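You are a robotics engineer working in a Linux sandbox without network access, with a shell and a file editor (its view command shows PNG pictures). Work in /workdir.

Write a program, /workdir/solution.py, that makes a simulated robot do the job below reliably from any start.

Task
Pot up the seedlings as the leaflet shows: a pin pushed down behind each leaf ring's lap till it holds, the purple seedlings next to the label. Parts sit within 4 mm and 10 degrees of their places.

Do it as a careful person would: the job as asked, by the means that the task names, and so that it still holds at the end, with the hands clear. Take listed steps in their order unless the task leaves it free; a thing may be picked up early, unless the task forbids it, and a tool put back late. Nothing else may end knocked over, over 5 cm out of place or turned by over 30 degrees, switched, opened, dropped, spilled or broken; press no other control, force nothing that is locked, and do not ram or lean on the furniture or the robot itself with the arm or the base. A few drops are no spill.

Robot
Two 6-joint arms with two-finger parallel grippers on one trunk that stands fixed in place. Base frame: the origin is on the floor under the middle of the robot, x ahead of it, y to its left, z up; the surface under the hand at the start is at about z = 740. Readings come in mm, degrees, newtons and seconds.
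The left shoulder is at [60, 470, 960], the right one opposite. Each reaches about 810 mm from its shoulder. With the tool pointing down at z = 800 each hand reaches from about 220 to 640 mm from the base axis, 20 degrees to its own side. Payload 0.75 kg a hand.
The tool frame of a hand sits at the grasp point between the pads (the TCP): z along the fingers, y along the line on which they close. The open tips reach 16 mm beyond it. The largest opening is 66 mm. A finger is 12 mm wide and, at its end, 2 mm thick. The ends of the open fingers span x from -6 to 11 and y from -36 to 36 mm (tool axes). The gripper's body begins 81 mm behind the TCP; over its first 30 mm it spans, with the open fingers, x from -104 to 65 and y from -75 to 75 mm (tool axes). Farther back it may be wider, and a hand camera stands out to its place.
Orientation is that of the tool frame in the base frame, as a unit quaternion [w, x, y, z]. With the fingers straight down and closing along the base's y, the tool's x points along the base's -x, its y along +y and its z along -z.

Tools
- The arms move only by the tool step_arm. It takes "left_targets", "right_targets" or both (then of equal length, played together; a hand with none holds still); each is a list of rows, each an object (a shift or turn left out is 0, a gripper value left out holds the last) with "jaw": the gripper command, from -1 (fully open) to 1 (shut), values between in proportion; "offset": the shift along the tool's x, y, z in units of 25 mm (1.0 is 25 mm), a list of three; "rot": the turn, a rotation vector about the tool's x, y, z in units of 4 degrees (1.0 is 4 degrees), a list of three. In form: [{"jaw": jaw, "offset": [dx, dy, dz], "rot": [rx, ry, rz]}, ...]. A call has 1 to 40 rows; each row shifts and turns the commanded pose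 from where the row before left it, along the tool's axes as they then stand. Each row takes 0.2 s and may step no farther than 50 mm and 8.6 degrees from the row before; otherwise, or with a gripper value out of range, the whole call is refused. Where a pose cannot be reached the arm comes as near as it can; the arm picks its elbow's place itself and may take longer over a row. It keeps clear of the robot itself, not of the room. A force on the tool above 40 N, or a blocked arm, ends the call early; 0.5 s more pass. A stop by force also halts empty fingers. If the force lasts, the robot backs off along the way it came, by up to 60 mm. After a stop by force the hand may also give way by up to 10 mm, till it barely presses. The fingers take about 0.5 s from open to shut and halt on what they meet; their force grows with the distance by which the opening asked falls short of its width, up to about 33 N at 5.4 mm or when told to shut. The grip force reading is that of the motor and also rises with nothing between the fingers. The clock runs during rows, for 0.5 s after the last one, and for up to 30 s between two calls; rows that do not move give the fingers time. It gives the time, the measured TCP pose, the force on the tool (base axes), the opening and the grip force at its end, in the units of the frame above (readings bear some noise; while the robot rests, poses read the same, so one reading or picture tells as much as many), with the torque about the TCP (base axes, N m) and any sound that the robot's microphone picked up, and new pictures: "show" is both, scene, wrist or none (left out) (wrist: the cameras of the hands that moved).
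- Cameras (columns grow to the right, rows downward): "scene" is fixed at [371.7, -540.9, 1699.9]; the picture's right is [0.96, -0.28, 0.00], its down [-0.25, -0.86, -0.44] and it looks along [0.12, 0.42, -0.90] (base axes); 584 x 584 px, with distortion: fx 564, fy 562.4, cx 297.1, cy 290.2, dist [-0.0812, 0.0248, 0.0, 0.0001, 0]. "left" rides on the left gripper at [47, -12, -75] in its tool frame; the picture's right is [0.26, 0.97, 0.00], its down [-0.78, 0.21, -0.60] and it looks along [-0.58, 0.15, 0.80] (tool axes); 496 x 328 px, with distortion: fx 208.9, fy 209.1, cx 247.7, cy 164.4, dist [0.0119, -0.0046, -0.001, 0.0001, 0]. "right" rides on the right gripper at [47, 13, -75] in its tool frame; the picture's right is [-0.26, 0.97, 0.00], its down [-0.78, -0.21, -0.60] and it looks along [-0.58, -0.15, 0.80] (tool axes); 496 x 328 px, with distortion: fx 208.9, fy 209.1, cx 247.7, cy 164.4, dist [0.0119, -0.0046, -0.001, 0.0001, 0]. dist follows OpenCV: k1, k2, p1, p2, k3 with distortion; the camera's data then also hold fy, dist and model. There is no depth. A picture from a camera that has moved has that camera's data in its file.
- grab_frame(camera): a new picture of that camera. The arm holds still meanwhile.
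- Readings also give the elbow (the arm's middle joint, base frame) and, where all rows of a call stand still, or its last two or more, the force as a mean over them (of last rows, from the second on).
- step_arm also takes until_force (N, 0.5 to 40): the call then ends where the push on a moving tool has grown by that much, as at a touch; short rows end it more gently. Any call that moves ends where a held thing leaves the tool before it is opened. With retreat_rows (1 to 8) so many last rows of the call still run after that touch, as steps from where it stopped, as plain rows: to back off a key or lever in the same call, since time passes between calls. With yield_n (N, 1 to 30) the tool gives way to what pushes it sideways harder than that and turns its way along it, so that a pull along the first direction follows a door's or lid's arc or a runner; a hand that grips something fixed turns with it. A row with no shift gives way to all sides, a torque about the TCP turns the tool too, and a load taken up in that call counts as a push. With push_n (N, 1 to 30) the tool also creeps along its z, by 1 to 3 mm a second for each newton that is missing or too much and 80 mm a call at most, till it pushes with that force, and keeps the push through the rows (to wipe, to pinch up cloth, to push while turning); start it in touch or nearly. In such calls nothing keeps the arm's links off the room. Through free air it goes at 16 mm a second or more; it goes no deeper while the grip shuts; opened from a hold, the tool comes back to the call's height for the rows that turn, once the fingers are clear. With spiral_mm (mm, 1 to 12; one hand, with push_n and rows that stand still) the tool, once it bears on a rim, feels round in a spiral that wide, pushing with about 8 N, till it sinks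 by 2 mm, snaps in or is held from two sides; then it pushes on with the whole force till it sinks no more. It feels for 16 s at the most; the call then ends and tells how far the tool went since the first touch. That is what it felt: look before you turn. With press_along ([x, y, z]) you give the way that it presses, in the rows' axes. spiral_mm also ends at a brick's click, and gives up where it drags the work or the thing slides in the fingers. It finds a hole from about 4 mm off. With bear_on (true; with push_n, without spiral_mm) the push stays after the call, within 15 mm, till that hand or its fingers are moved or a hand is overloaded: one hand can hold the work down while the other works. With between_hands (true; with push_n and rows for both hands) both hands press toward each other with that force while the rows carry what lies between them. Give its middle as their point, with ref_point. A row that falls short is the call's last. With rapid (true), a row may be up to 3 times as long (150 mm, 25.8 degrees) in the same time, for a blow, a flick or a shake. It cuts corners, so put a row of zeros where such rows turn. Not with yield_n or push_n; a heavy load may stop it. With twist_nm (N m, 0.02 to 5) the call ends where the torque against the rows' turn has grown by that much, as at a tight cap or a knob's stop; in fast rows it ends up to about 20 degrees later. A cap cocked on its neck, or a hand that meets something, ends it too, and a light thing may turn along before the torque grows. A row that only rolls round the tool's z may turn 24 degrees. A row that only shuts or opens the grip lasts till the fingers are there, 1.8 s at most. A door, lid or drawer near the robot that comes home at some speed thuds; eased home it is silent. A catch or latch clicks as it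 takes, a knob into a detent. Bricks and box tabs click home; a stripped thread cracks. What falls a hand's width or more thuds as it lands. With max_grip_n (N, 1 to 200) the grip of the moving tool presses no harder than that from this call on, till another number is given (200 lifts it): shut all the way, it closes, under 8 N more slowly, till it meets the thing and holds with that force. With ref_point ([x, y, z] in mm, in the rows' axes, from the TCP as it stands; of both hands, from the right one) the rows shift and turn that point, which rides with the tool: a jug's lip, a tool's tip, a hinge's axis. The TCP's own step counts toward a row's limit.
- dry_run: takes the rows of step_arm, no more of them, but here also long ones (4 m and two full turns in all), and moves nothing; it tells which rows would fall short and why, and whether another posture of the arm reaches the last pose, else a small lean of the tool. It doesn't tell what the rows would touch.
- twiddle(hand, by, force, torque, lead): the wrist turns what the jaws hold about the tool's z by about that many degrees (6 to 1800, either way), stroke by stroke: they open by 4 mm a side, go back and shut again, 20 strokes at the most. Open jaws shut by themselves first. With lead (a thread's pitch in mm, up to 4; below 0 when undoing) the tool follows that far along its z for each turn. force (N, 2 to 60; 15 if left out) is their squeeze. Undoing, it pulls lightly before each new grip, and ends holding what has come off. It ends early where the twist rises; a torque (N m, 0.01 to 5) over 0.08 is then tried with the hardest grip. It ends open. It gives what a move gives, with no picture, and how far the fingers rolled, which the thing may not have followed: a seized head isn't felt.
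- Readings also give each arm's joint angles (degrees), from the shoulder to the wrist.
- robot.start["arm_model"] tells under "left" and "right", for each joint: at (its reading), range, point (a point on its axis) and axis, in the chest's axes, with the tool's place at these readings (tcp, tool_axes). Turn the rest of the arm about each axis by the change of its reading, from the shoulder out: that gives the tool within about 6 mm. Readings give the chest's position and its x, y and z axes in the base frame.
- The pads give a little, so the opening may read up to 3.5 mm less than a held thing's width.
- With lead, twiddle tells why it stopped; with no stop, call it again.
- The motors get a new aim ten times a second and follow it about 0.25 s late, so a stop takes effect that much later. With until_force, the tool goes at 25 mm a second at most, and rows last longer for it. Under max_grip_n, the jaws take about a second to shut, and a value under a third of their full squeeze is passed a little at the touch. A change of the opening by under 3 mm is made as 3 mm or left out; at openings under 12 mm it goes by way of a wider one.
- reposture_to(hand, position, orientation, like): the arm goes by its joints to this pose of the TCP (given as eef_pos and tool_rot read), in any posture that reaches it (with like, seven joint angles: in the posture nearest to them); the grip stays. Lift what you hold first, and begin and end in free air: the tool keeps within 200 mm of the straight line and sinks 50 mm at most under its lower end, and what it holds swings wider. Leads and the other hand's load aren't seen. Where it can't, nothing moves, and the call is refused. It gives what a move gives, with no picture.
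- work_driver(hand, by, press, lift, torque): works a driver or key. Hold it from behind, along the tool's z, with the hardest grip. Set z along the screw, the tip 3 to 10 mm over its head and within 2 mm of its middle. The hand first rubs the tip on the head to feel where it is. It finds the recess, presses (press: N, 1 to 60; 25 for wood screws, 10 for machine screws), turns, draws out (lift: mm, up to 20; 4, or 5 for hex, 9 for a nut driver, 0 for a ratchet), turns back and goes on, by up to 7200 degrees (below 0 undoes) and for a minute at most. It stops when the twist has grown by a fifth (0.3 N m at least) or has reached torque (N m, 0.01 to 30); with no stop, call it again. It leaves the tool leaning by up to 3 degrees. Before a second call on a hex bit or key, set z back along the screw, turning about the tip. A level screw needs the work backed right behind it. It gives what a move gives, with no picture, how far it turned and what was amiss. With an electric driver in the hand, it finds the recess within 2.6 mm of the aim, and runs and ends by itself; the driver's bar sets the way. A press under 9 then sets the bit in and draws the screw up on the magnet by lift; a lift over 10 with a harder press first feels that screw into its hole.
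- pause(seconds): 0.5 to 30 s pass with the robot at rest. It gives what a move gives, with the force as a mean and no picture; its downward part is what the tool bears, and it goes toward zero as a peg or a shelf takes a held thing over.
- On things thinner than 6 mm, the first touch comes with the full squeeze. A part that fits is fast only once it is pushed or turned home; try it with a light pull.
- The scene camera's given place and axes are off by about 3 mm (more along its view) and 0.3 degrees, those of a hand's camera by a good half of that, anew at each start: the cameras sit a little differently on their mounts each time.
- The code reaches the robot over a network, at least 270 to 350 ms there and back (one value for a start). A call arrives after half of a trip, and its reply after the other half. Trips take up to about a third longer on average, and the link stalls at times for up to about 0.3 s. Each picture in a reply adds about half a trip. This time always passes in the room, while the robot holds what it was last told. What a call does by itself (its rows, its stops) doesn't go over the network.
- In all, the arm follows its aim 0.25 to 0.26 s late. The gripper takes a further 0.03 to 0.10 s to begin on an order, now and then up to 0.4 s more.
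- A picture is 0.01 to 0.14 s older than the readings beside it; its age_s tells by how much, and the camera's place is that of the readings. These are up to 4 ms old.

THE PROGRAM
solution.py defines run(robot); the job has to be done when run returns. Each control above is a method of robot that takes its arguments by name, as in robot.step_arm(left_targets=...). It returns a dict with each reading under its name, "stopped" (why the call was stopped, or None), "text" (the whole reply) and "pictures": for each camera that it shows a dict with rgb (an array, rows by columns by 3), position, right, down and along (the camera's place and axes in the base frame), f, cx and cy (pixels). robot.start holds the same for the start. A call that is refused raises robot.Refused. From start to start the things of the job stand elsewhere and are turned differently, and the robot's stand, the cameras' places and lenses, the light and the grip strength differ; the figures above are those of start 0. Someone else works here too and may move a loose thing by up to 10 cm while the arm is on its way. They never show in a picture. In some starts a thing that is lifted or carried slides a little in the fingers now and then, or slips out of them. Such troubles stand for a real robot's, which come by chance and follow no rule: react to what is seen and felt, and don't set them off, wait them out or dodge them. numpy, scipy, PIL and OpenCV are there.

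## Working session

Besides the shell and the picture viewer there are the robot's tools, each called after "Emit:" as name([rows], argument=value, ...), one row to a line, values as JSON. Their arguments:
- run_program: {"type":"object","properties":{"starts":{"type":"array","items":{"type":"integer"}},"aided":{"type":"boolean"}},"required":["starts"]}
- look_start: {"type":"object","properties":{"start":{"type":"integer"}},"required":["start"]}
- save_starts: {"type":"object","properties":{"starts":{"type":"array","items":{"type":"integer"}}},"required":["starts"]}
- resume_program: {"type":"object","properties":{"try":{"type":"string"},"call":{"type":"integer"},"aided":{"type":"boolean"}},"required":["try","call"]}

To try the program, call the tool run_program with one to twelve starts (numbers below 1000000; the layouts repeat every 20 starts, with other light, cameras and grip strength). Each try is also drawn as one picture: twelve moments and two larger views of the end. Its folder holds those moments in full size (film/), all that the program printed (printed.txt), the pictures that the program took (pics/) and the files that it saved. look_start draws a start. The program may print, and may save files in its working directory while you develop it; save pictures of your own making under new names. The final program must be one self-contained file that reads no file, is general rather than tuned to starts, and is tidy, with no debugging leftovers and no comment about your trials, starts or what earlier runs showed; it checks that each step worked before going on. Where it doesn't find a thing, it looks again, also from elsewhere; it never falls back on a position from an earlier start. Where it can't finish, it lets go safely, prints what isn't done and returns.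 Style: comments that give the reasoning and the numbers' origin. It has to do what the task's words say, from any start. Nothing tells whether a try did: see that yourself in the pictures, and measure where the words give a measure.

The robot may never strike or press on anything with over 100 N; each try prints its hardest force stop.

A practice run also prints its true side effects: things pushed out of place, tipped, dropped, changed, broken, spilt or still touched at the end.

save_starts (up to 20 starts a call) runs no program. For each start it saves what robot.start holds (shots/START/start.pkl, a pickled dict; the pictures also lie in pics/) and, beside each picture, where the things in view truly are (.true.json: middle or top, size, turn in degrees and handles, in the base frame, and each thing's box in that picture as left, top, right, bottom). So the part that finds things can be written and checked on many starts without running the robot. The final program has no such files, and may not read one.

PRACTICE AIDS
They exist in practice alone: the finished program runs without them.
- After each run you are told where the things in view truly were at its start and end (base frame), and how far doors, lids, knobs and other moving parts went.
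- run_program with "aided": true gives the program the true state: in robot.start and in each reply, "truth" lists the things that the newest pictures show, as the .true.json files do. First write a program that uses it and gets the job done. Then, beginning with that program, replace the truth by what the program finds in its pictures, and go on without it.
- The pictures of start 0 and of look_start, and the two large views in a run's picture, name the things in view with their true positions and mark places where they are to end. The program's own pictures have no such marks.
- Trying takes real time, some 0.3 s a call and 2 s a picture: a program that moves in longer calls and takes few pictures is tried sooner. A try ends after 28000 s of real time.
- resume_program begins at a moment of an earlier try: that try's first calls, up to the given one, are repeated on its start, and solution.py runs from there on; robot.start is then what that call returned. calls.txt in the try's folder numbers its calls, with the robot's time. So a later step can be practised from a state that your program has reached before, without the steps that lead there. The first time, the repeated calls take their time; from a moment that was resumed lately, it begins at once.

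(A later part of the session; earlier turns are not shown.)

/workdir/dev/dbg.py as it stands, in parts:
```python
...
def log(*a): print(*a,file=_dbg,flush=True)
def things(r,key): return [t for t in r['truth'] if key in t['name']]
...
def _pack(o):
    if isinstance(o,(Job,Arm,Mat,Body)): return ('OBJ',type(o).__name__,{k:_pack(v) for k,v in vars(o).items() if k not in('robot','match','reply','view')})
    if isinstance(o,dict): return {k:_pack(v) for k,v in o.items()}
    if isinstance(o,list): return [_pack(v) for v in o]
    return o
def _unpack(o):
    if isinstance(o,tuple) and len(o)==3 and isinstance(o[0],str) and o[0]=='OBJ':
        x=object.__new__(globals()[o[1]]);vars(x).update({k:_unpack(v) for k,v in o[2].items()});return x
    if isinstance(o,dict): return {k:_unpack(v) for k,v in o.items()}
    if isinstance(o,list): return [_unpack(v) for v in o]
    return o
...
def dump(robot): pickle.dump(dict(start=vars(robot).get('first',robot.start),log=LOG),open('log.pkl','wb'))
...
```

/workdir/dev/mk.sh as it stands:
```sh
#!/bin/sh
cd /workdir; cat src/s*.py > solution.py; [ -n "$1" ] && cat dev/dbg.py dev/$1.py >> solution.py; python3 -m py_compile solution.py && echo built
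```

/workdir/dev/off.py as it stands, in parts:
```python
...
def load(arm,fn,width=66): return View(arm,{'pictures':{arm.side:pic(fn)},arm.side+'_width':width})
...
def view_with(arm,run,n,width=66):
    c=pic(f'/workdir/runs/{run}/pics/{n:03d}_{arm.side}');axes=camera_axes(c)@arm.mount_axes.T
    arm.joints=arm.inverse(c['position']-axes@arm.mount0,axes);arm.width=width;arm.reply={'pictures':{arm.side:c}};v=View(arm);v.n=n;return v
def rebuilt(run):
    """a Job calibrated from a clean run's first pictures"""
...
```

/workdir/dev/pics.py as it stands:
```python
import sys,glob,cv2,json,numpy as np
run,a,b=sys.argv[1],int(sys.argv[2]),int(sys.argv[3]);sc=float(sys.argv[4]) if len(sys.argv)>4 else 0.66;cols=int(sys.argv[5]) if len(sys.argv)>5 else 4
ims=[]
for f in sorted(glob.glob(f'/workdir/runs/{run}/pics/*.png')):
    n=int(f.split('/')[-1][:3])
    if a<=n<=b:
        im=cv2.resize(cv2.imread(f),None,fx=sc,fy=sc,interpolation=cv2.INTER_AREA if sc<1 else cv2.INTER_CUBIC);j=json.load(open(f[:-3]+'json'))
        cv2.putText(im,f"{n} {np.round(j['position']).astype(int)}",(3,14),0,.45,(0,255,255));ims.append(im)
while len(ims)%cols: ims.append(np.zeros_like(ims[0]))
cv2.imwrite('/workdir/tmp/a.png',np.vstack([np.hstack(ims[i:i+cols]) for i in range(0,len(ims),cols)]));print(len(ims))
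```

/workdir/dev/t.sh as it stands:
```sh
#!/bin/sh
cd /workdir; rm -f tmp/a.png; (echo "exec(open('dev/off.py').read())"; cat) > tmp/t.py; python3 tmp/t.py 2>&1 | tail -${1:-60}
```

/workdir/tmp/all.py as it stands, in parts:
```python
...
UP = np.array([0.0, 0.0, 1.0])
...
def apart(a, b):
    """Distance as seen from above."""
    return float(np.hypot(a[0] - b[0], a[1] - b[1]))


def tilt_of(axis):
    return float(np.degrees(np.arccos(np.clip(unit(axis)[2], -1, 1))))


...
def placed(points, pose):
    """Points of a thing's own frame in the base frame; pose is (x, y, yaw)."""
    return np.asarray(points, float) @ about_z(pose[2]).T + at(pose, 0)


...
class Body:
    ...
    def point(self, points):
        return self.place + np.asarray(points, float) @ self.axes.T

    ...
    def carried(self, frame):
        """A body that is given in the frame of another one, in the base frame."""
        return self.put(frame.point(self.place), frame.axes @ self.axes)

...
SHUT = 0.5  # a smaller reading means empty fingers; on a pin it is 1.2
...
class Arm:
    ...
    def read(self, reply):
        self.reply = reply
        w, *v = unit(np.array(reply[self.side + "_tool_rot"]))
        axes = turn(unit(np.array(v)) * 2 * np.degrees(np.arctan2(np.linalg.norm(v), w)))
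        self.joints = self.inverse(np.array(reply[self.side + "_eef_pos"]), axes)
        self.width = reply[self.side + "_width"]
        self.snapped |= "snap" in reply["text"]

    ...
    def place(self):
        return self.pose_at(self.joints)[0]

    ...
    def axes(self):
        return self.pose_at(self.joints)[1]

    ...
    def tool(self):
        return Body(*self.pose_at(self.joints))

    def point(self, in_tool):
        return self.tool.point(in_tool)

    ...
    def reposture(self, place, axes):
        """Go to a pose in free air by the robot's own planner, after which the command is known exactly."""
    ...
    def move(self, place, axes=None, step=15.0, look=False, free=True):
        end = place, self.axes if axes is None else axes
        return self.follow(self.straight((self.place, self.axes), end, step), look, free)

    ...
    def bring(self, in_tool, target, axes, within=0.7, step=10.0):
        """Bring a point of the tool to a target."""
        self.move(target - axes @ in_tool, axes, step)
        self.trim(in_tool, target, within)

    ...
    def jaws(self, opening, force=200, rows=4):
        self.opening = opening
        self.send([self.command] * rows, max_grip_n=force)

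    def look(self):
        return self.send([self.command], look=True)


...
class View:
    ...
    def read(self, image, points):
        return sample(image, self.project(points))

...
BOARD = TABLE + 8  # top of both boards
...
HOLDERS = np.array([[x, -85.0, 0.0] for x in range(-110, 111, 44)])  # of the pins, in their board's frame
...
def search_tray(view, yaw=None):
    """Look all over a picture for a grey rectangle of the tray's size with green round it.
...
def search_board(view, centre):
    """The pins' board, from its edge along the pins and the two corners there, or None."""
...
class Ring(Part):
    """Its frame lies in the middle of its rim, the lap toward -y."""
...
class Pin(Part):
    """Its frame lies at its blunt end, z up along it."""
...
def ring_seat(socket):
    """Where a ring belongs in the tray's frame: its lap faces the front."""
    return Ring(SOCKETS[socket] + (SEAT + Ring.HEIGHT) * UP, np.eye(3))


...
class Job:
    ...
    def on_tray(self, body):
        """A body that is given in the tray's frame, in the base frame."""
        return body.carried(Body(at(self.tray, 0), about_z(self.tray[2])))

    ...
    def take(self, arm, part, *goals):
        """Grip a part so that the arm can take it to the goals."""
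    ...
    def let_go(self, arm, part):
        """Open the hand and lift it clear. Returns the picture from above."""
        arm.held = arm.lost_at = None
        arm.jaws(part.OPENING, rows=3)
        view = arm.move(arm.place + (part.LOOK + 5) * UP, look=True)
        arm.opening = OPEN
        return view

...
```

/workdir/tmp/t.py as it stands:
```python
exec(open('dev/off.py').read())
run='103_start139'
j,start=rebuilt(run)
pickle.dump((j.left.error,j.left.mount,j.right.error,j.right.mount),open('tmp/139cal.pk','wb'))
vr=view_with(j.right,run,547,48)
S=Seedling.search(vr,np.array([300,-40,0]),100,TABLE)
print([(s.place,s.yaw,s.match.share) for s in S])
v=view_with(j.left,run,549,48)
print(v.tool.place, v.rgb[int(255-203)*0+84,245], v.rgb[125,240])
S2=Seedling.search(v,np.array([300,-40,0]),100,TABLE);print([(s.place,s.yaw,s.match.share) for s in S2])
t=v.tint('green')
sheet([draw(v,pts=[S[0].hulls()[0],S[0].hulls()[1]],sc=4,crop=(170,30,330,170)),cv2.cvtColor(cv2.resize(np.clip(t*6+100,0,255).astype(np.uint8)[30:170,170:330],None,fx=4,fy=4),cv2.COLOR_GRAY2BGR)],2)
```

View /workdir/tmp/a.png

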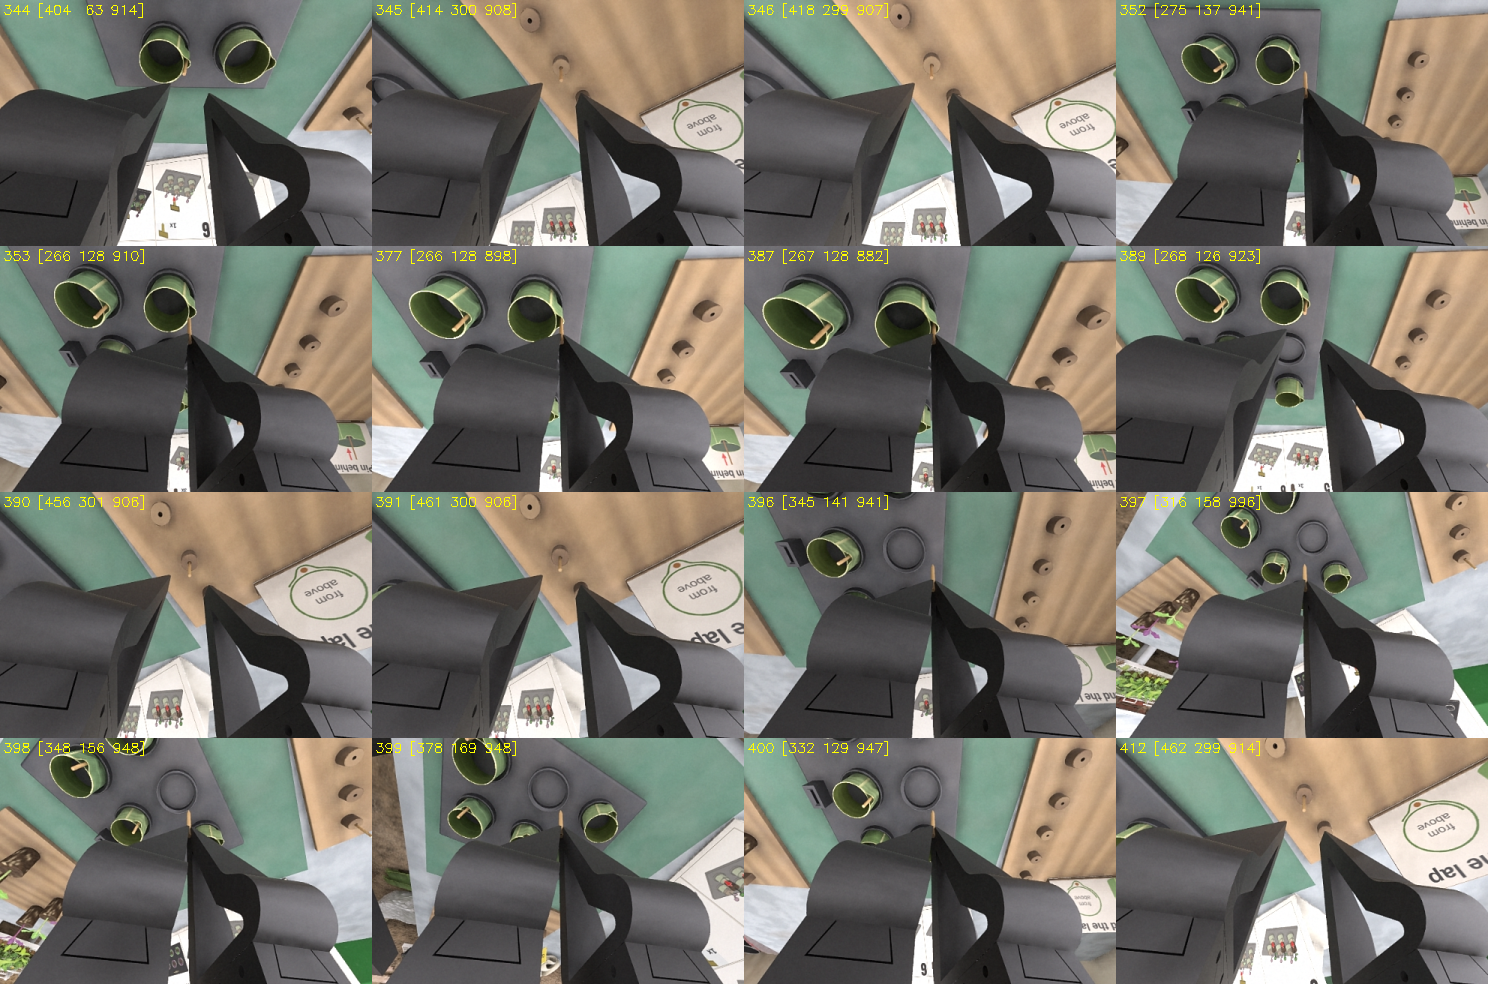

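```bash
cd /workdir; python3 dev/pics.py 103_start137 60 245 0.45 7
```

```text
70
```

View /workdir/tmp/a.png

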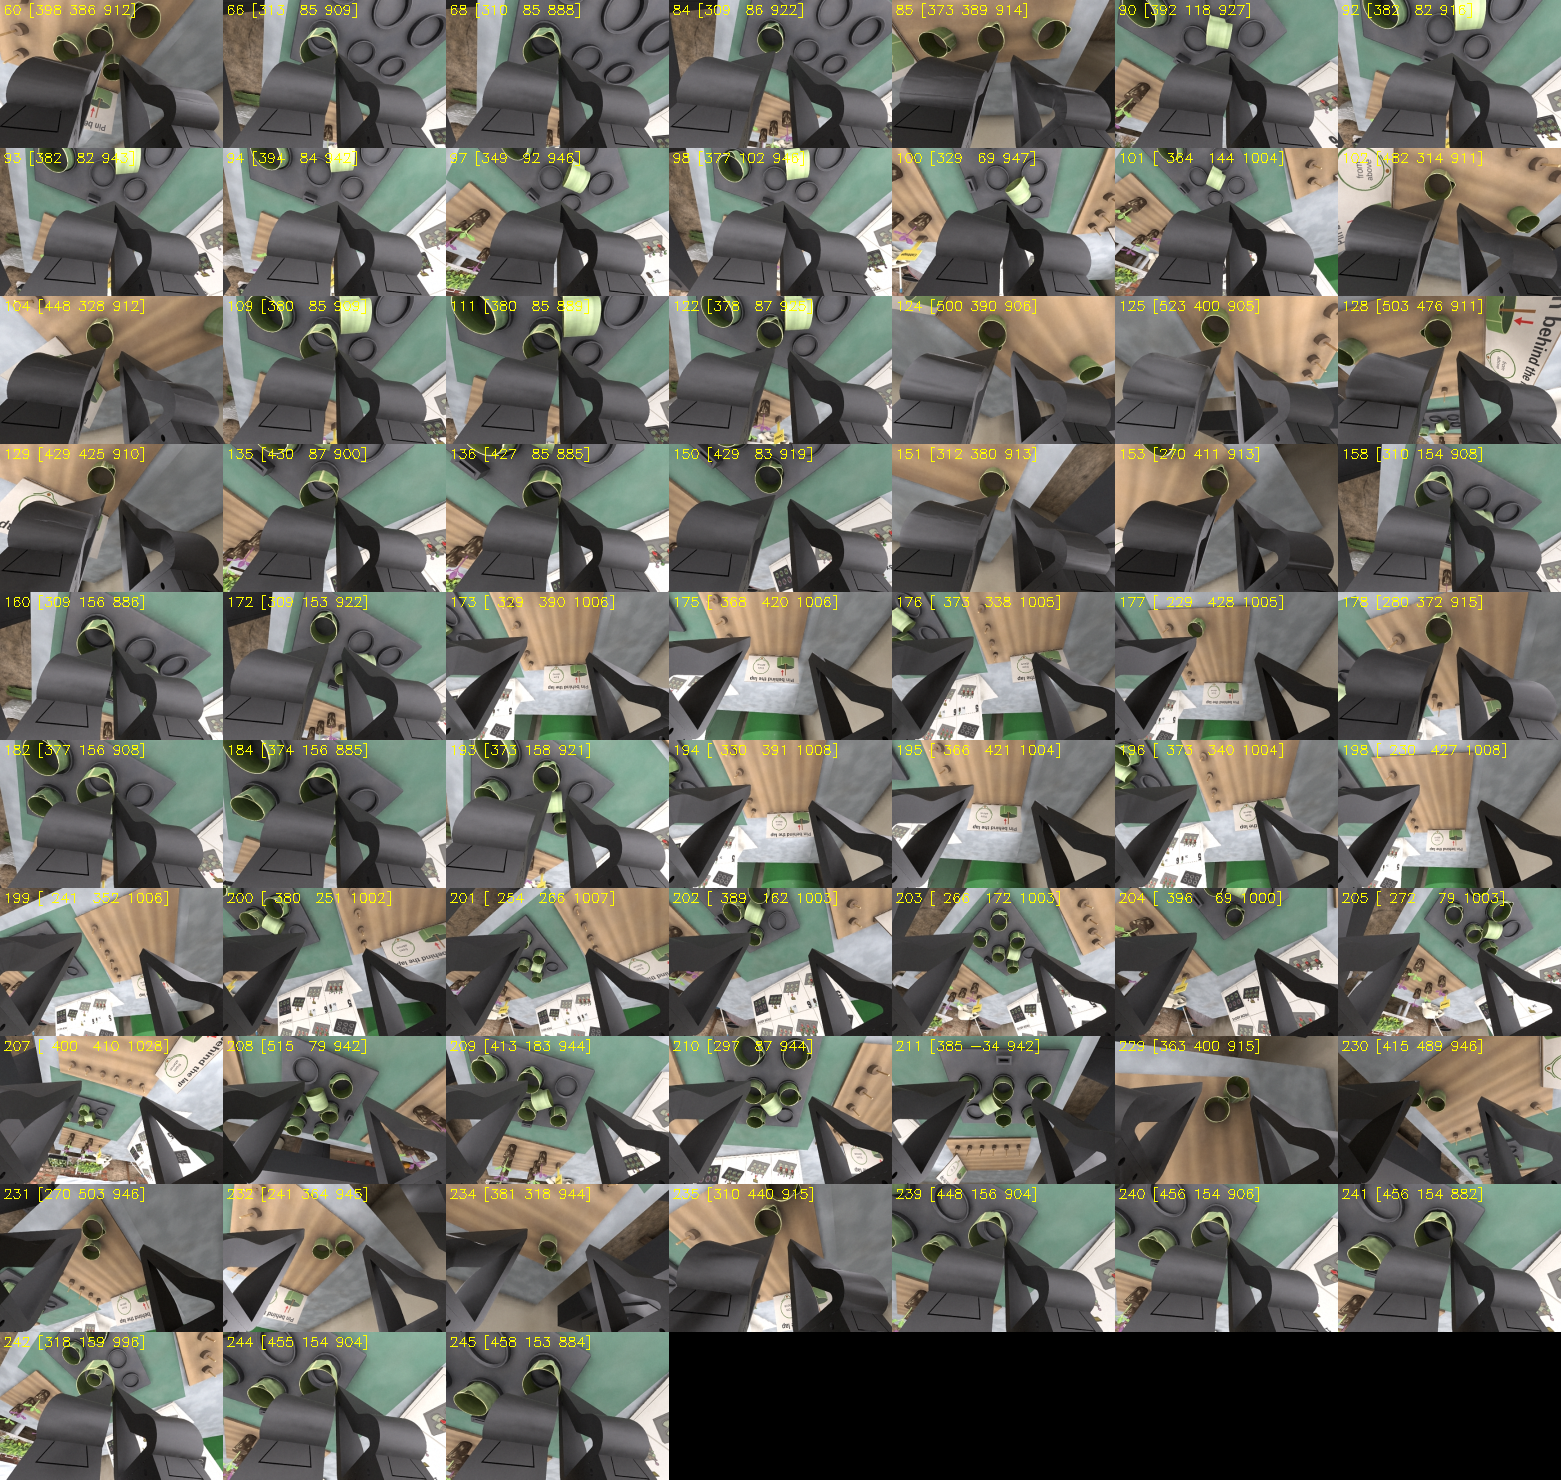

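```bash
cd /workdir; python3 dev/pics.py 103_start133 186 285 0.45 7
```

```text
63
```

View /workdir/tmp/a.png

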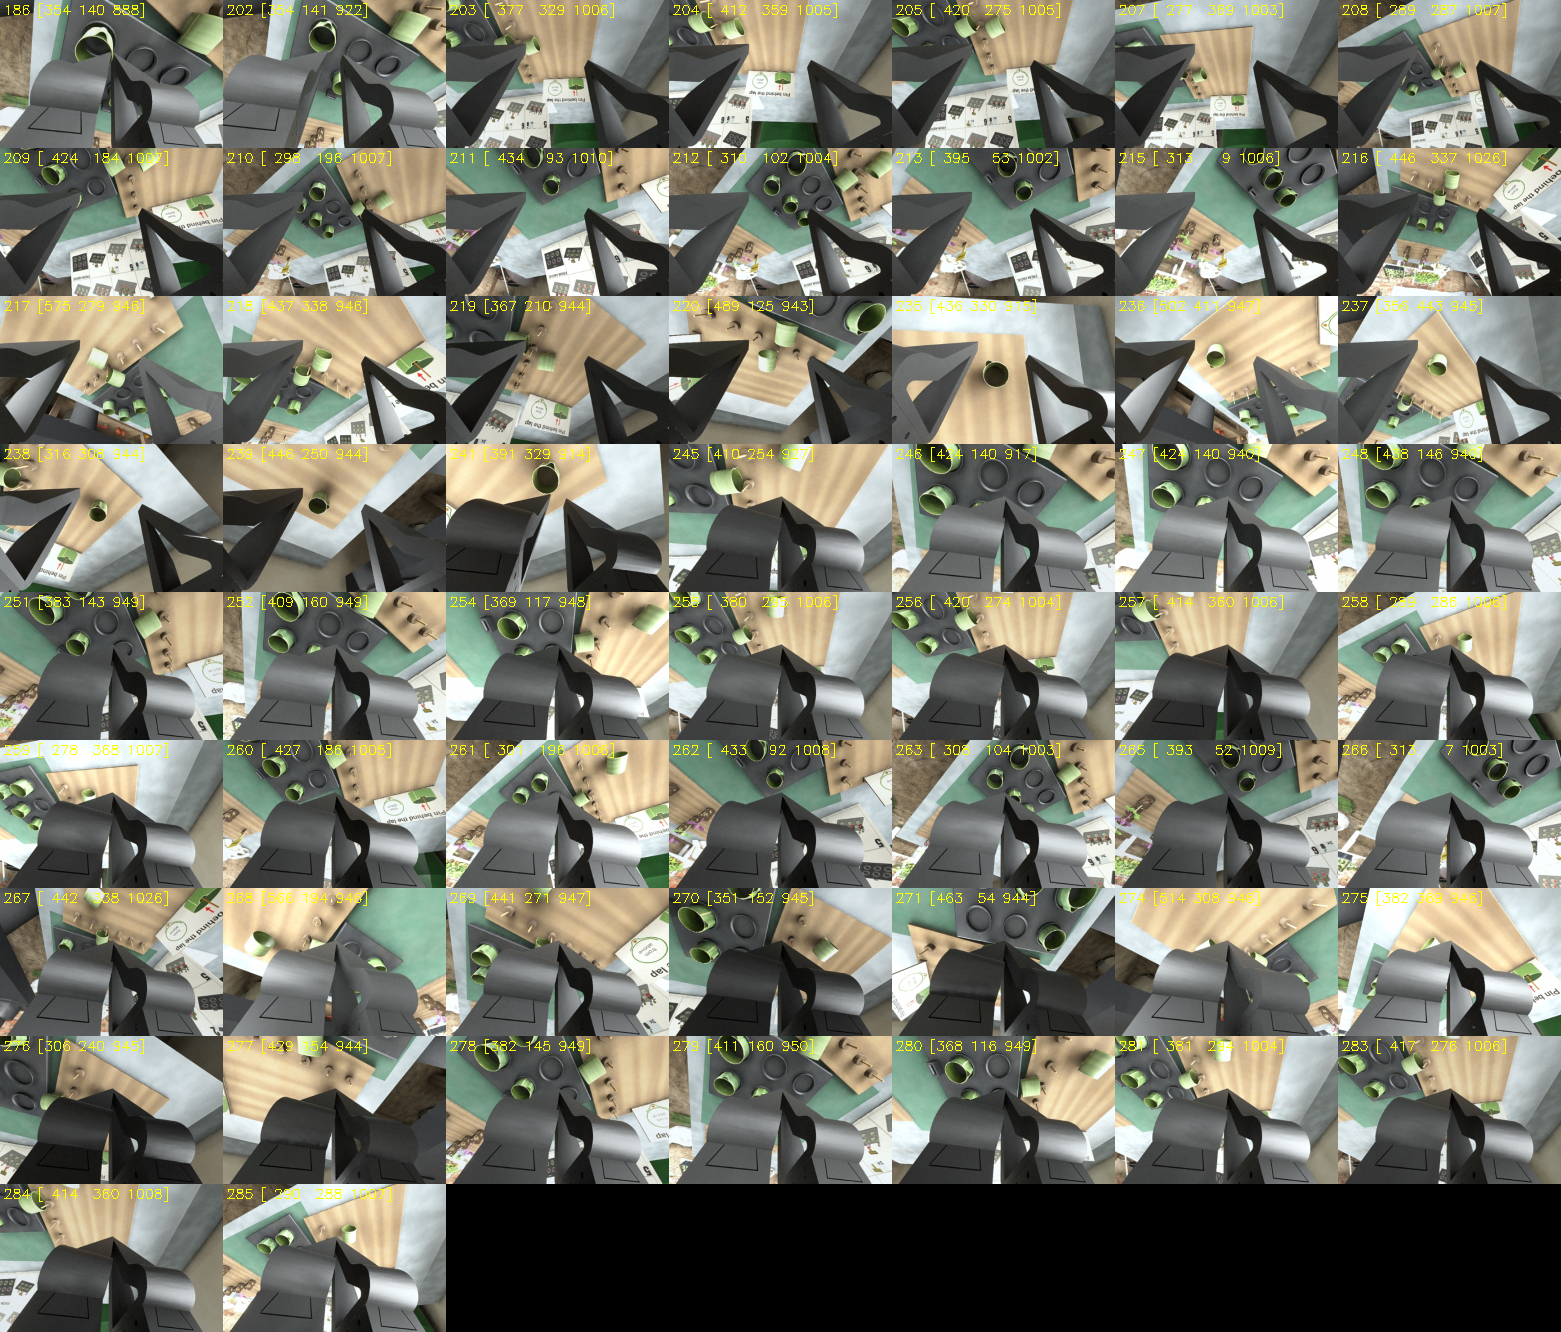

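```bash
cd /workdir; cat dev/dbg.py | head -60; dev/t.sh <<'E'
for st,n_tray in (138,313),(137,101),(133,212):
    run=f'103_start{st}'
    j,start=rebuilt(run)
    v=view_with(j.left,run,n_tray,0 if st!=133 else 66)
    j.tray=j.goal.copy();f=search_tray(v,j.tray[2]);print(st,j.goal,f and f.values)
    if f: j.tray=f.values[:3]
    for k in range({138:6,137:1,133:4}[st]): j.seated['ring',k]=ring_seat(k)
    if st==138:
        for k in range(3): j.seated['pin',k]=Pin(Ring.POCKET + (Pin.HEIGHT - Pin.DEPTH) * UP, np.eye(3)).carried(ring_seat(k))
        for n in (201,202,203):
            f=search_board(view_with(j.left,run,n),j.mat.middle+[-30,215,0]);print(n,f and f.values)
            if f: j.board_pose=f.values;break
        j.holder=3
        v=view_with(j.left,run,306,24);print(v.tool.place, placed(HOLDERS[3],j.board_pose),BOARD)
    start={k:v for k,v in start.items()}
    pickle.dump((_pack(j),None,start),open(f'tmp/{run}.pk','wb'))
E
sed -n 72,90p runs/103_start137/calls.txt | tr '\n' ';'; echo;  sed -n 210,232p runs/103_start133/calls.txt | tr '\n' ';'
```

```text
np.set_printoptions(precision=2,suppress=True,linewidth=200)
_dbg=open('dbg.txt','w')
def log(*a): print(*a,file=_dbg,flush=True)
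def things(r,key): return [t for t in r['truth'] if key in t['name']]
def say(a,tag=''):
    log(tag,'t=%.1f'%a.reply['time'],a.side[0],a.place,'F',a.force,'w',a.width,'g',a.reply[a.side+'_grip_force'],'cmd-q',a.command-a.joints,a.reply['stopped'])
import pickle
LOG=[]
_vi=View.__init__
def _view_init(self,arm):
    _vi(self,arm);self.n=len(LOG)
    import inspect
    tag='/'.join(f.function for f in inspect.stack()[2:8] if f.function not in('send','follow','travel','move','look','run','<listcomp>','<module>','wrapper'))
    LOG.append(dict(side=arm.side,tag=tag,reply=arm.reply,error=arm.error.copy(),mount=arm.mount.copy()));log('  view',self.n,tag,'t=%.0f'%arm.reply['time'])
View.__init__=_view_init
def trace(cls,name,show=lambda self,a,r:r):
    f=getattr(cls,name)
    def wrapper(self,*a,**k):
        try: r=f(self,*a,**k)
        except Trouble as e: log(name,'TROUBLE',e);raise
        log(name,show(self,a,r));return r
    setattr(cls,name,wrapper)
_rd=Arm.read
def _read(self,reply):
    _rd(self,reply);self.force=np.array(reply[self.side+'_force'],float)
    if reply.get('stopped'): log(' STOP',self.side,reply['stopped'][:90],self.place,self.width,reply[self.side+'_grip_force'])
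    for w in ('click','thud','crack','snap'):
        if w in reply.get('text',''):
            i=reply['text'].index(w);log(' SOUND',reply['text'][max(0,i-60):i+60].replace('\n',' '))
Arm.read=_read
def _pack(o):
    if isinstance(o,(Job,Arm,Mat,Body)): return ('OBJ',type(o).__name__,{k:_pack(v) for k,v in vars(o).items() if k not in('robot','match','reply','view')})
    if isinstance(o,dict): return {k:_pack(v) for k,v in o.items()}
    if isinstance(o,list): return [_pack(v) for v in o]
    return o
def _unpack(o):
    if isinstance(o,tuple) and len(o)==3 and isinstance(o[0],str) and o[0]=='OBJ':
        x=object.__new__(globals()[o[1]]);vars(x).update({k:_unpack(v) for k,v in o[2].items()});return x
    if isinstance(o,dict): return {k:_unpack(v) for k,v in o.items()}
    if isinstance(o,list): return [_unpack(v) for v in o]
    return o
def checkpoint(j,name,robot):
    t=max(j.left.reply['time'],j.right.reply['time'])
    pickle.dump((_pack(j),t,vars(robot).get('first',robot.start)),open(name+'.state','wb'));log('CHECKPOINT',name,'t=%.1f'%t)
def restore(robot):
    import glob
    best=None
    for f in sorted(glob.glob('/workdir/runs/*/*.state')):
        s=pickle.load(open(f,'rb'))
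        if np.abs(s[0][2]['left'][2]['joints']-Arm.__dict__['inverse'](_unpack(s[0][2]['left']),*_pose(robot.start,'left'))).max()<0.6 and abs(s[1]-robot.start['time'])<8 and (best is None or abs(s[1]-robot.start['time'])<=abs(best[1]-robot.start['time'])): best=s;log('state',f)
    j=_unpack(best[0]);robot.first=best[2];j.failures=collections.Counter()
    for k,v in vars(Job(type('R',(),{'start':best[2]}))).items(): vars(j).setdefault(k,v)
    for a in j.left,j.right:
        for k,v in vars(Arm(type('R',(),{'start':best[2]}),a.side)).items(): vars(a).setdefault(k,v)
        a.robot=robot;a.read(robot.start)
    return j
def _pose(reply,side):
    w,*v=unit(np.array(reply[side+'_tool_rot']));return np.array(reply[side+'_eef_pos']),turn(unit(np.array(v))*2*np.degrees(np.arctan2(np.linalg.norm(v),w)))
def dump(robot): pickle.dump(dict(start=vars(robot).get('first',robot.start),log=LOG),open('log.pkl','wb'))
def B(b): return None if b is None else (b.place.round(1),round(float(b.yaw),1),round(b.tilt,1))
138 [ 375.3    63.71 -180.  ] None
201 [438.05 419.8    7.33]
[475.85 334.53 830.98] [470.72 338.3    0.  ] 748.0
137 [ 374.86   62.39 -180.  ] [ 383.87   67.69 -178.87    0.19   -0.07    0.05]
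133 [ 425.88   58.99 -180.  ] [ 430.5    56.48 -178.89    0.88   -0.13   -0.08]
72 250.2 s step_arm;73 254.5 s step_arm;74 260.0 s step_arm;75 264.3 s step_arm;76 272.7 s step_arm;77 277.5 s step_arm;78 279.5 s step_arm;79 281.7 s step_arm;80 283.2 s step_arm;81 286.0 s step_arm;82 293.4 s step_arm;83 295.6 s step_arm;84 297.9 s step_arm;85 299.4 s step_arm;86 301.0 s step_arm;87 302.6 s step_arm;88 303.8 s step_arm;89 304.9 s step_arm;90 306.5 s step_arm;
210 692.1 s step_arm;211 694.8 s step_arm;212 697.7 s step_arm;213 701.2 s step_arm;214 704.1 s step_arm;215 708.8 s step_arm;216 712.3 s step_arm;217 717.0 s step_arm;218 721.0 s step_arm;219 725.2 s step_arm;220 728.4 s step_arm;221 733.5 s step_arm;222 739.2 s step_arm;223 744.6 s step_arm;224 750.5 s step_arm;225 756.1 s step_arm;226 765.5 s step_arm;227 770.0 s step_arm;228 775.4 s step_arm;229 781.3 s step_arm;230 786.9 s step_arm;231 794.6 s step_arm;232 799.0 s step_arm;
```

```bash
cd /workdir; cat > dev/e34.py <<'E'
def T(a):
    a.look();r=a.reply
    return [(t['name'][-5:],t['centre'],t['yaw'],t['tilt']) for t in r['truth'] if ('pin' in t['name'] and apart(t['centre'],a.place)<25) or 'parts board' in t['name']]
def P(a,tag): log(tag,a.place.round(1),'F',a.force,'w',a.width,'g',a.reply['left_grip_force'])
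def run(robot):
    s=pickle.load(open('/workdir/tmp/103_start138.pk','rb'));j=_unpack(s[0]);robot.first=s[2];j.failures=collections.Counter()
    for a in j.left,j.right: a.robot=robot;a.read(robot.start);a.command=a.joints.copy()
    a=j.left;a.opening=24
    try:
        a.reposture(a.place+10*UP,a.axes)
        seat = Pin(Ring.POCKET + (Pin.HEIGHT - Pin.DEPTH) * UP, np.eye(3)).carried(j.on_tray(ring_seat(3)))
        pin=Pin([473,336,789],np.eye(3))
        for force,lift in (200,10),(200,10),(3,10),(200,35):
            Pin.GRIP=(0.0,force)
            j.take(a,pin,seat);pin=a.source;P(a,f'== grip {force}');log(T(a),'lean',tilt_of(-a.axes[:,2]))
            a.move(a.grip.place+lift*UP,step=8,free=False);P(a,'lifted');log(T(a));P(a,'later')
            if lift>20: break
            a.move(a.grip.place,step=8,free=False);P(a,'down');j.let_go(a,seat);log(T(a))
    except Trouble as e: log('TROUBLE',e)
    finally: dump(robot)
E
dev/mk.sh e34
```

```text
built
```

Emit:
resume_program(try="103_start138", call=264, aided=true)

```text
start 138: the program ran to its end; ended at 751 s after 44 calls; force stops 0; side effects: pot pin is still touched; picture: runs/105_start138/film.png
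truly, at the start (base frame, mm): black potting tray middle [425.0, 86.0, 757.0], turned -109.0 degrees; rolled leaf ring middle [318.0, 469.0, 765.0], turned -67.0 degrees; green plug seedling middle [334.0, -134.0, 789.0], turned -86.0 degrees; rolled leaf ring middle [329.0, 394.0, 765.0], turned -122.0 degrees; green plug seedling middle [454.0, -206.0, 789.0], turned -86.0 degrees; rolled leaf ring middle [401.0, 479.0, 765.0], turned -22.0 degrees; green plug seedling middle [344.0, -294.0, 789.0], turned -86.0 degrees; rolled leaf ring middle [410.0, 403.0, 765.0], turned -77.0 degrees; purple plug seedling middle [448.0, -126.0, 789.0], turned -86.0 degrees; rolled leaf ring middle [494.0, 494.0, 765.0], turned -117.0 degrees; purple plug seedling middle [339.0, -214.0, 789.0], turned -86.0 degrees; rolled leaf ring middle [493.0, 413.0, 765.0], turned -47.0 degrees; purple plug seedling middle [459.0, -286.0, 789.0], turned -86.0 degrees; yellow row label middle [543.0, -180.0, 789.0], turned -86.0 degrees; palm rib pin middle [342.0, 316.0, 768.0], turned -172.0 degrees; palm rib pin middle [386.0, 322.0, 768.0], turned -172.0 degrees
truly, at the end (base frame, mm): black potting tray middle [384.0, 72.0, 757.0], turned -178.0 degrees; rolled leaf ring middle [452.0, 122.0, 771.0], turned -178.0 degrees; green plug seedling middle [334.0, -134.0, 789.0], turned -86.0 degrees; rolled leaf ring middle [382.0, 121.0, 771.0], turned -177.0 degrees; green plug seedling middle [454.0, -206.0, 789.0], turned -86.0 degrees; rolled leaf ring middle [384.0, 49.0, 771.0], turned -175.0 degrees; green plug seedling middle [344.0, -294.0, 789.0], turned -86.0 degrees; rolled leaf ring middle [314.0, 47.0, 771.0], turned -176.0 degrees; purple plug seedling middle [448.0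, -126.0, 789.0], turned -86.0 degrees; rolled leaf ring middle [312.0, 118.0, 771.0], turned -178.0 degrees; purple plug seedling middle [339.0, -214.0, 789.0], turned -86.0 degrees; rolled leaf ring middle [455.0, 52.0, 771.0], turned -176.0 degrees; purple plug seedling middle [459.0, -286.0, 789.0], turned -86.0 degrees; yellow row label middle [543.0, -180.0, 789.0], turned -86.0 degrees; palm rib pin middle [474.0, 338.0, 804.0], turned 178.0 degrees; parts board middle [448.0, 419.0, 786.0], turned -82.0 degrees
```

```bash
cd /workdir; d=$(ls -d runs/* | tail -1); echo $d; grep -v "  view" $d/dbg.txt | cut -c1-220
```

```text
runs/105_start138
== grip 200 [475.7 332.3 795.4] F [ 1.6 -0.1 -0.2] w 1.2 g 30.1
[('b pin', [474.0, 336.0, 768.0], -172.0, 3), ('board', [448.0, 418.0, 786.0], -82.0, 0)] lean 0.11611983300489319
lifted [474.3 332.5 804.8] F [-0.7  1.3 -0.9] w 1.2 g 30.0
[('b pin', [473.0, 336.0, 777.0], -172.0, 2), ('board', [448.0, 418.0, 786.0], -82.0, 0)]
later [474.3 332.5 804.8] F [-1.8 -0.2 -2. ] w 1.2 g 29.9
down [474.7 332.4 795.6] F [-0.9 -0.3 -0.2] w 1.2 g 29.5
[('b pin', [473.0, 337.0, 768.0], -173.0, 5)]
== grip 200 [474.5 333.6 796.1] F [-2.4 -0.2  0. ] w 1.2 g 30.2
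[('b pin', [473.0, 337.0, 768.0], -175.0, 5), ('board', [448.0, 418.0, 786.0], -82.0, 0)] lean 0.3376221516398007
lifted [475.3 333.7 806.5] F [ 1.9 -1.2 -0.7] w 1.4 g 29.7
[('b pin', [474.0, 338.0, 778.0], -179.0, 3), ('board', [448.0, 419.0, 786.0], -82.0, 0)]
later [474.9 333.9 806.5] F [ 0.6  0.  -0.7] w 1.4 g 29.7
down [475.  333.1 796.1] F [ 0.7  0.  -1.2] w 1.4 g 30.3
[('b pin', [474.0, 337.0, 768.0], -180.0, 3)]
== grip 3 [474.7 333.9 795.5] F [ 1.6 -0.7  0.2] w 2.4 g 1.9
[('b pin', [474.0, 337.0, 768.0], 180.0, 3), ('board', [448.0, 419.0, 786.0], -82.0, 0)] lean 0.4763644339732861
lifted [477.  333.2 807.7] F [ 4.6 -1.5 -0.2] w 2.3 g 2.1
[('b pin', [476.0, 337.0, 780.0], -178.0, 1), ('board', [448.0, 419.0, 786.0], -82.0, 0)]
later [476.8 333.3 807.4] F [ 5.5 -1.2 -0.2] w 2.4 g 2.5
down [475.3 333.7 795.4] F [ 2.3 -0.2  1. ] w 2.4 g 2.4
[('b pin', [474.0, 337.0, 768.0], 178.0, 1)]
== grip 200 [476.  333.5 795.5] F [-6.1  0.7  0.7] w 1.4 g 30.5
[('b pin', [474.0, 337.0, 768.0], 178.0, 1), ('board', [448.0, 419.0, 786.0], -82.0, 0)] lean 0.010351686281840113
lifted [476.4 333.4 831.8] F [-1.9  1.4  1. ] w 1.4 g 30.1
[('b pin', [474.0, 338.0, 804.0], 178.0, 1), ('board', [448.0, 419.0, 786.0], -82.0, 0)]
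later [475.3 333.8 831.6] F [-6.8  2.8 -0.5] w 1.4 g 30.2
```

```bash
cd /workdir; python3 - <<'E'
s=open('dev/e34.py').read()
i=s.index("        for force,lift");k=s.index("    except Trouble")
s=s[:i]+'''        for force,off in PLAN:
            Pin.GRIP=(0.0,force);Pin.IN_HAND=np.array([4.0,0,7])+off
            j.take(a,pin,seat);pin=a.source;P(a,f'== grip {force} {off}');log(T(a))
            a.move(a.grip.place+35*UP,step=8,free=False);P(a,'lifted');t=T(a);log(t)
            if t[-1][3]==0 and a.width>SHUT:
                foot=a.held.foot*[1,0,1];hole=a.grip.point(a.held.foot)
                a.bring(foot,hole+18*UP,a.grip.axes,0.5,4);a.move(a.place-17*UP,step=3,free=False)
            else: a.move(a.grip.place,step=8,free=False)
            j.let_go(a,seat);log([(t['centre'],t['tilt']) for t in things(a.reply,'pin') if apart(t['centre'],a.place)<30])
'''+s[k:]
s='PLAN=[(200,(0,2,0)),(200,(0,-2,0)),(200,(0,4,0)),(200,(0,-4,0)),(200,(3,0,0)),(200,(-3,0,0)),(200,(0,0,-4)),(200,(0,0,3))]\n'+s
open('dev/e34.py','w').write(s)
E
dev/mk.sh e34; python3 - <<'E'
import cv2,numpy as np
ims=[cv2.resize(cv2.imread(f'/workdir/runs/103_start138/pics/{n}_left.png')[10:150,170:330],None,fx=2.4,fy=2.4,interpolation=cv2.INTER_CUBIC) for n in (306,312,318,319)]
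cv2.imwrite('/workdir/tmp/a.png',np.hstack(ims))
E
```

```text
built
```

Emit:
resume_program(try="103_start138", call=264, aided=true)

```text
start 138: the program ran to its end; ended at 717 s after 22 calls; force stops 0; side effects: none; picture: runs/106_start138/film.png
truly, at the start (base frame, mm): black potting tray middle [425.0, 86.0, 757.0], turned -109.0 degrees; rolled leaf ring middle [318.0, 469.0, 765.0], turned -67.0 degrees; green plug seedling middle [334.0, -134.0, 789.0], turned -86.0 degrees; rolled leaf ring middle [329.0, 394.0, 765.0], turned -122.0 degrees; green plug seedling middle [454.0, -206.0, 789.0], turned -86.0 degrees; rolled leaf ring middle [401.0, 479.0, 765.0], turned -22.0 degrees; green plug seedling middle [344.0, -294.0, 789.0], turned -86.0 degrees; rolled leaf ring middle [410.0, 403.0, 765.0], turned -77.0 degrees; purple plug seedling middle [448.0, -126.0, 789.0], turned -86.0 degrees; rolled leaf ring middle [494.0, 494.0, 765.0], turned -117.0 degrees; purple plug seedling middle [339.0, -214.0, 789.0], turned -86.0 degrees; rolled leaf ring middle [493.0, 413.0, 765.0], turned -47.0 degrees; purple plug seedling middle [459.0, -286.0, 789.0], turned -86.0 degrees; yellow row label middle [543.0, -180.0, 789.0], turned -86.0 degrees; palm rib pin middle [342.0, 316.0, 768.0], turned -172.0 degrees; palm rib pin middle [386.0, 322.0, 768.0], turned -172.0 degrees
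truly, at the end (base frame, mm): black potting tray middle [384.0, 72.0, 757.0], turned -178.0 degrees; rolled leaf ring middle [452.0, 122.0, 771.0], turned -178.0 degrees; green plug seedling middle [334.0, -134.0, 789.0], turned -86.0 degrees; rolled leaf ring middle [382.0, 121.0, 771.0], turned -177.0 degrees; green plug seedling middle [454.0, -206.0, 789.0], turned -86.0 degrees; rolled leaf ring middle [384.0, 49.0, 771.0], turned -175.0 degrees; green plug seedling middle [344.0, -294.0, 789.0], turned -86.0 degrees; rolled leaf ring middle [314.0, 47.0, 771.0], turned -176.0 degrees; purple plug seedling middle [448.0, -126.0, 789.0], turned -86.0 degrees; rolled leaf ring middle [312.0, 118.0, 771.0], turned -178.0 degrees; purple plug seedling middle [339.0, -214.0, 789.0], turned -86.0 degrees; rolled leaf ring middle [455.0, 52.0, 771.0], turned -176.0 degrees; purple plug seedling middle [459.0, -286.0, 789.0], turned -86.0 degrees; yellow row label middle [543.0, -180.0, 789.0], turned -86.0 degrees; palm rib pin middle [497.0, 326.0, 749.0], turned -138.0 degrees; palm rib pin middle [516.0, 342.0, 768.0], turned -172.0 degrees
```

```bash
cd /workdir; d=$(ls -d runs/* | tail -1); echo $d; grep -v "  view" $d/dbg.txt | cut -c1-220
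```

```text
runs/106_start138
== grip 200 (0, 2, 0) [474.3 331.8 795.6] F [-5.   1.7 -0.4] w 1.2 g 30.1
[('b pin', [473.0, 336.0, 768.0], -172.0, 2), ('board', [448.0, 418.0, 786.0], -82.0, 0), ('board', [424.0, -208.0, 754.0], -86.0, 0)]
lifted [472.8 333.  830.1] F [ 1.3 -1.9 -1.6] w 1.2 g 30.2
[('b pin', [472.0, 336.0, 802.0], -170.0, 3), ('board', [448.0, 418.0, 786.0], -82.0, 0), ('board', [424.0, -208.0, 754.0], -86.0, 0)]
[([497.0, 326.0, 749.0], 90)]
TROUBLE the fingers have missed the pin
```

View /workdir/tmp/a.png

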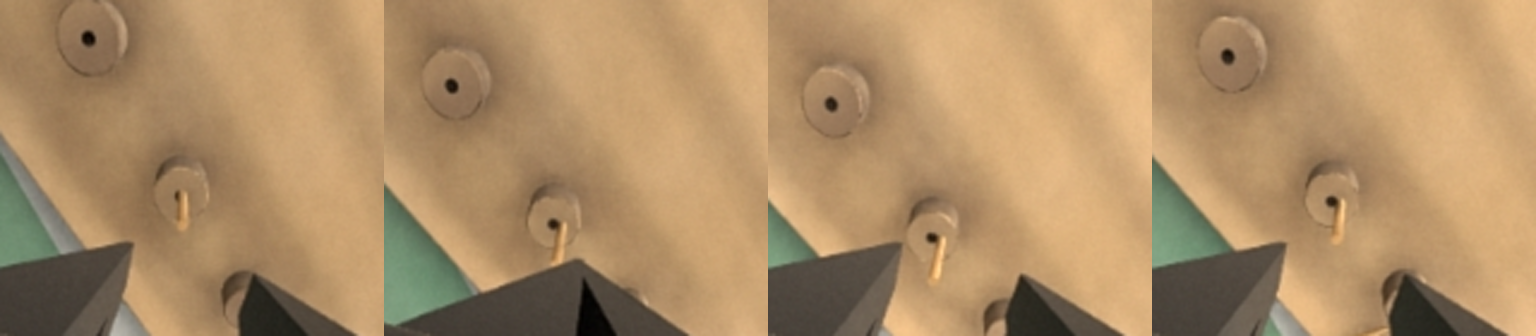

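```bash
cd /workdir; python3 - <<'E'
s=open('dev/e34.py').read().split('\n',1)[1]
i=s.index("        for force,off");k=s.index("    except Trouble")
s=s[:i]+'''        for xy,grip in ((473,336),(0.0,4)),((516,342),(1.8,200)),((560,348),(0.0,200)):
          pin=Pin([*xy,789],np.eye(3))
          try:
           for off in 3,-3,5,-5,0:
            Pin.GRIP=grip;Pin.IN_HAND=np.array([4.0,off,7])
            j.take(a,pin,seat);pin=a.source;P(a,f'== grip {grip} {off}');log(T(a))
            a.move(a.grip.place+(35 if off==0 else 9)*UP,step=8,free=False);P(a,'lifted');t=T(a);log(t)
            if off: a.move(a.grip.place,step=8,free=False)
            else: a.jaws(0);P(a,'tightened');log(T(a))
            j.let_go(a,seat)
          except Trouble as e: log('TROUBLE',e)
'''+s[k:]
s=s.replace("or 'parts board' in t['name']","or ('parts board' in t['name'] and t['centre'][1]>0)")
open('dev/e34.py','w').write(s)
E
dev/mk.sh e34
```

```text
built
```

Emit:
resume_program(try="103_start138", call=264, aided=true)

```text
start 138: the program ran to its end; ended at 1000 s after 167 calls; force stops 0; side effects: none; picture: runs/107_start138/film.png
truly, at the start (base frame, mm): black potting tray middle [425.0, 86.0, 757.0], turned -109.0 degrees; rolled leaf ring middle [318.0, 469.0, 765.0], turned -67.0 degrees; green plug seedling middle [334.0, -134.0, 789.0], turned -86.0 degrees; rolled leaf ring middle [329.0, 394.0, 765.0], turned -122.0 degrees; green plug seedling middle [454.0, -206.0, 789.0], turned -86.0 degrees; rolled leaf ring middle [401.0, 479.0, 765.0], turned -22.0 degrees; green plug seedling middle [344.0, -294.0, 789.0], turned -86.0 degrees; rolled leaf ring middle [410.0, 403.0, 765.0], turned -77.0 degrees; purple plug seedling middle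 [448.0, -126.0, 789.0], turned -86.0 degrees; rolled leaf ring middle [494.0, 494.0, 765.0], turned -117.0 degrees; purple plug seedling middle [339.0, -214.0, 789.0], turned -86.0 degrees; rolled leaf ring middle [493.0, 413.0, 765.0], turned -47.0 degrees; purple plug seedling middle [459.0, -286.0, 789.0], turned -86.0 degrees; yellow row label middle [543.0, -180.0, 789.0], turned -86.0 degrees; palm rib pin middle [342.0, 316.0, 768.0], turned -172.0 degrees; palm rib pin middle [386.0, 322.0, 768.0], turned -172.0 degrees
truly, at the end (base frame, mm): black potting tray middle [384.0, 72.0, 757.0], turned -178.0 degrees; rolled leaf ring middle [452.0, 122.0, 771.0], turned -178.0 degrees; green plug seedling middle [334.0, -134.0, 789.0], turned -86.0 degrees; rolled leaf ring middle [382.0, 121.0, 771.0], turned -177.0 degrees; green plug seedling middle [454.0, -206.0, 789.0], turned -86.0 degrees; rolled leaf ring middle [384.0, 49.0, 771.0], turned -175.0 degrees; green plug seedling middle [344.0, -294.0, 789.0], turned -86.0 degrees; rolled leaf ring middle [314.0, 47.0, 771.0], turned -176.0 degrees; purple plug seedling middle [448.0, -126.0, 789.0], turned -86.0 degrees; rolled leaf ring middle [312.0, 118.0, 771.0], turned -178.0 degrees; purple plug seedling middle [339.0, -214.0, 789.0], turned -86.0 degrees; rolled leaf ring middle [455.0, 52.0, 771.0], turned -176.0 degrees; purple plug seedling middle [459.0, -286.0, 789.0], turned -86.0 degrees; yellow row label middle [543.0, -180.0, 789.0], turned -86.0 degrees; palm rib pin middle [529.0, 353.0, 768.0], turned 179.0 degrees; palm rib pin middle [572.0, 361.0, 768.0], turned -133.0 degrees
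```

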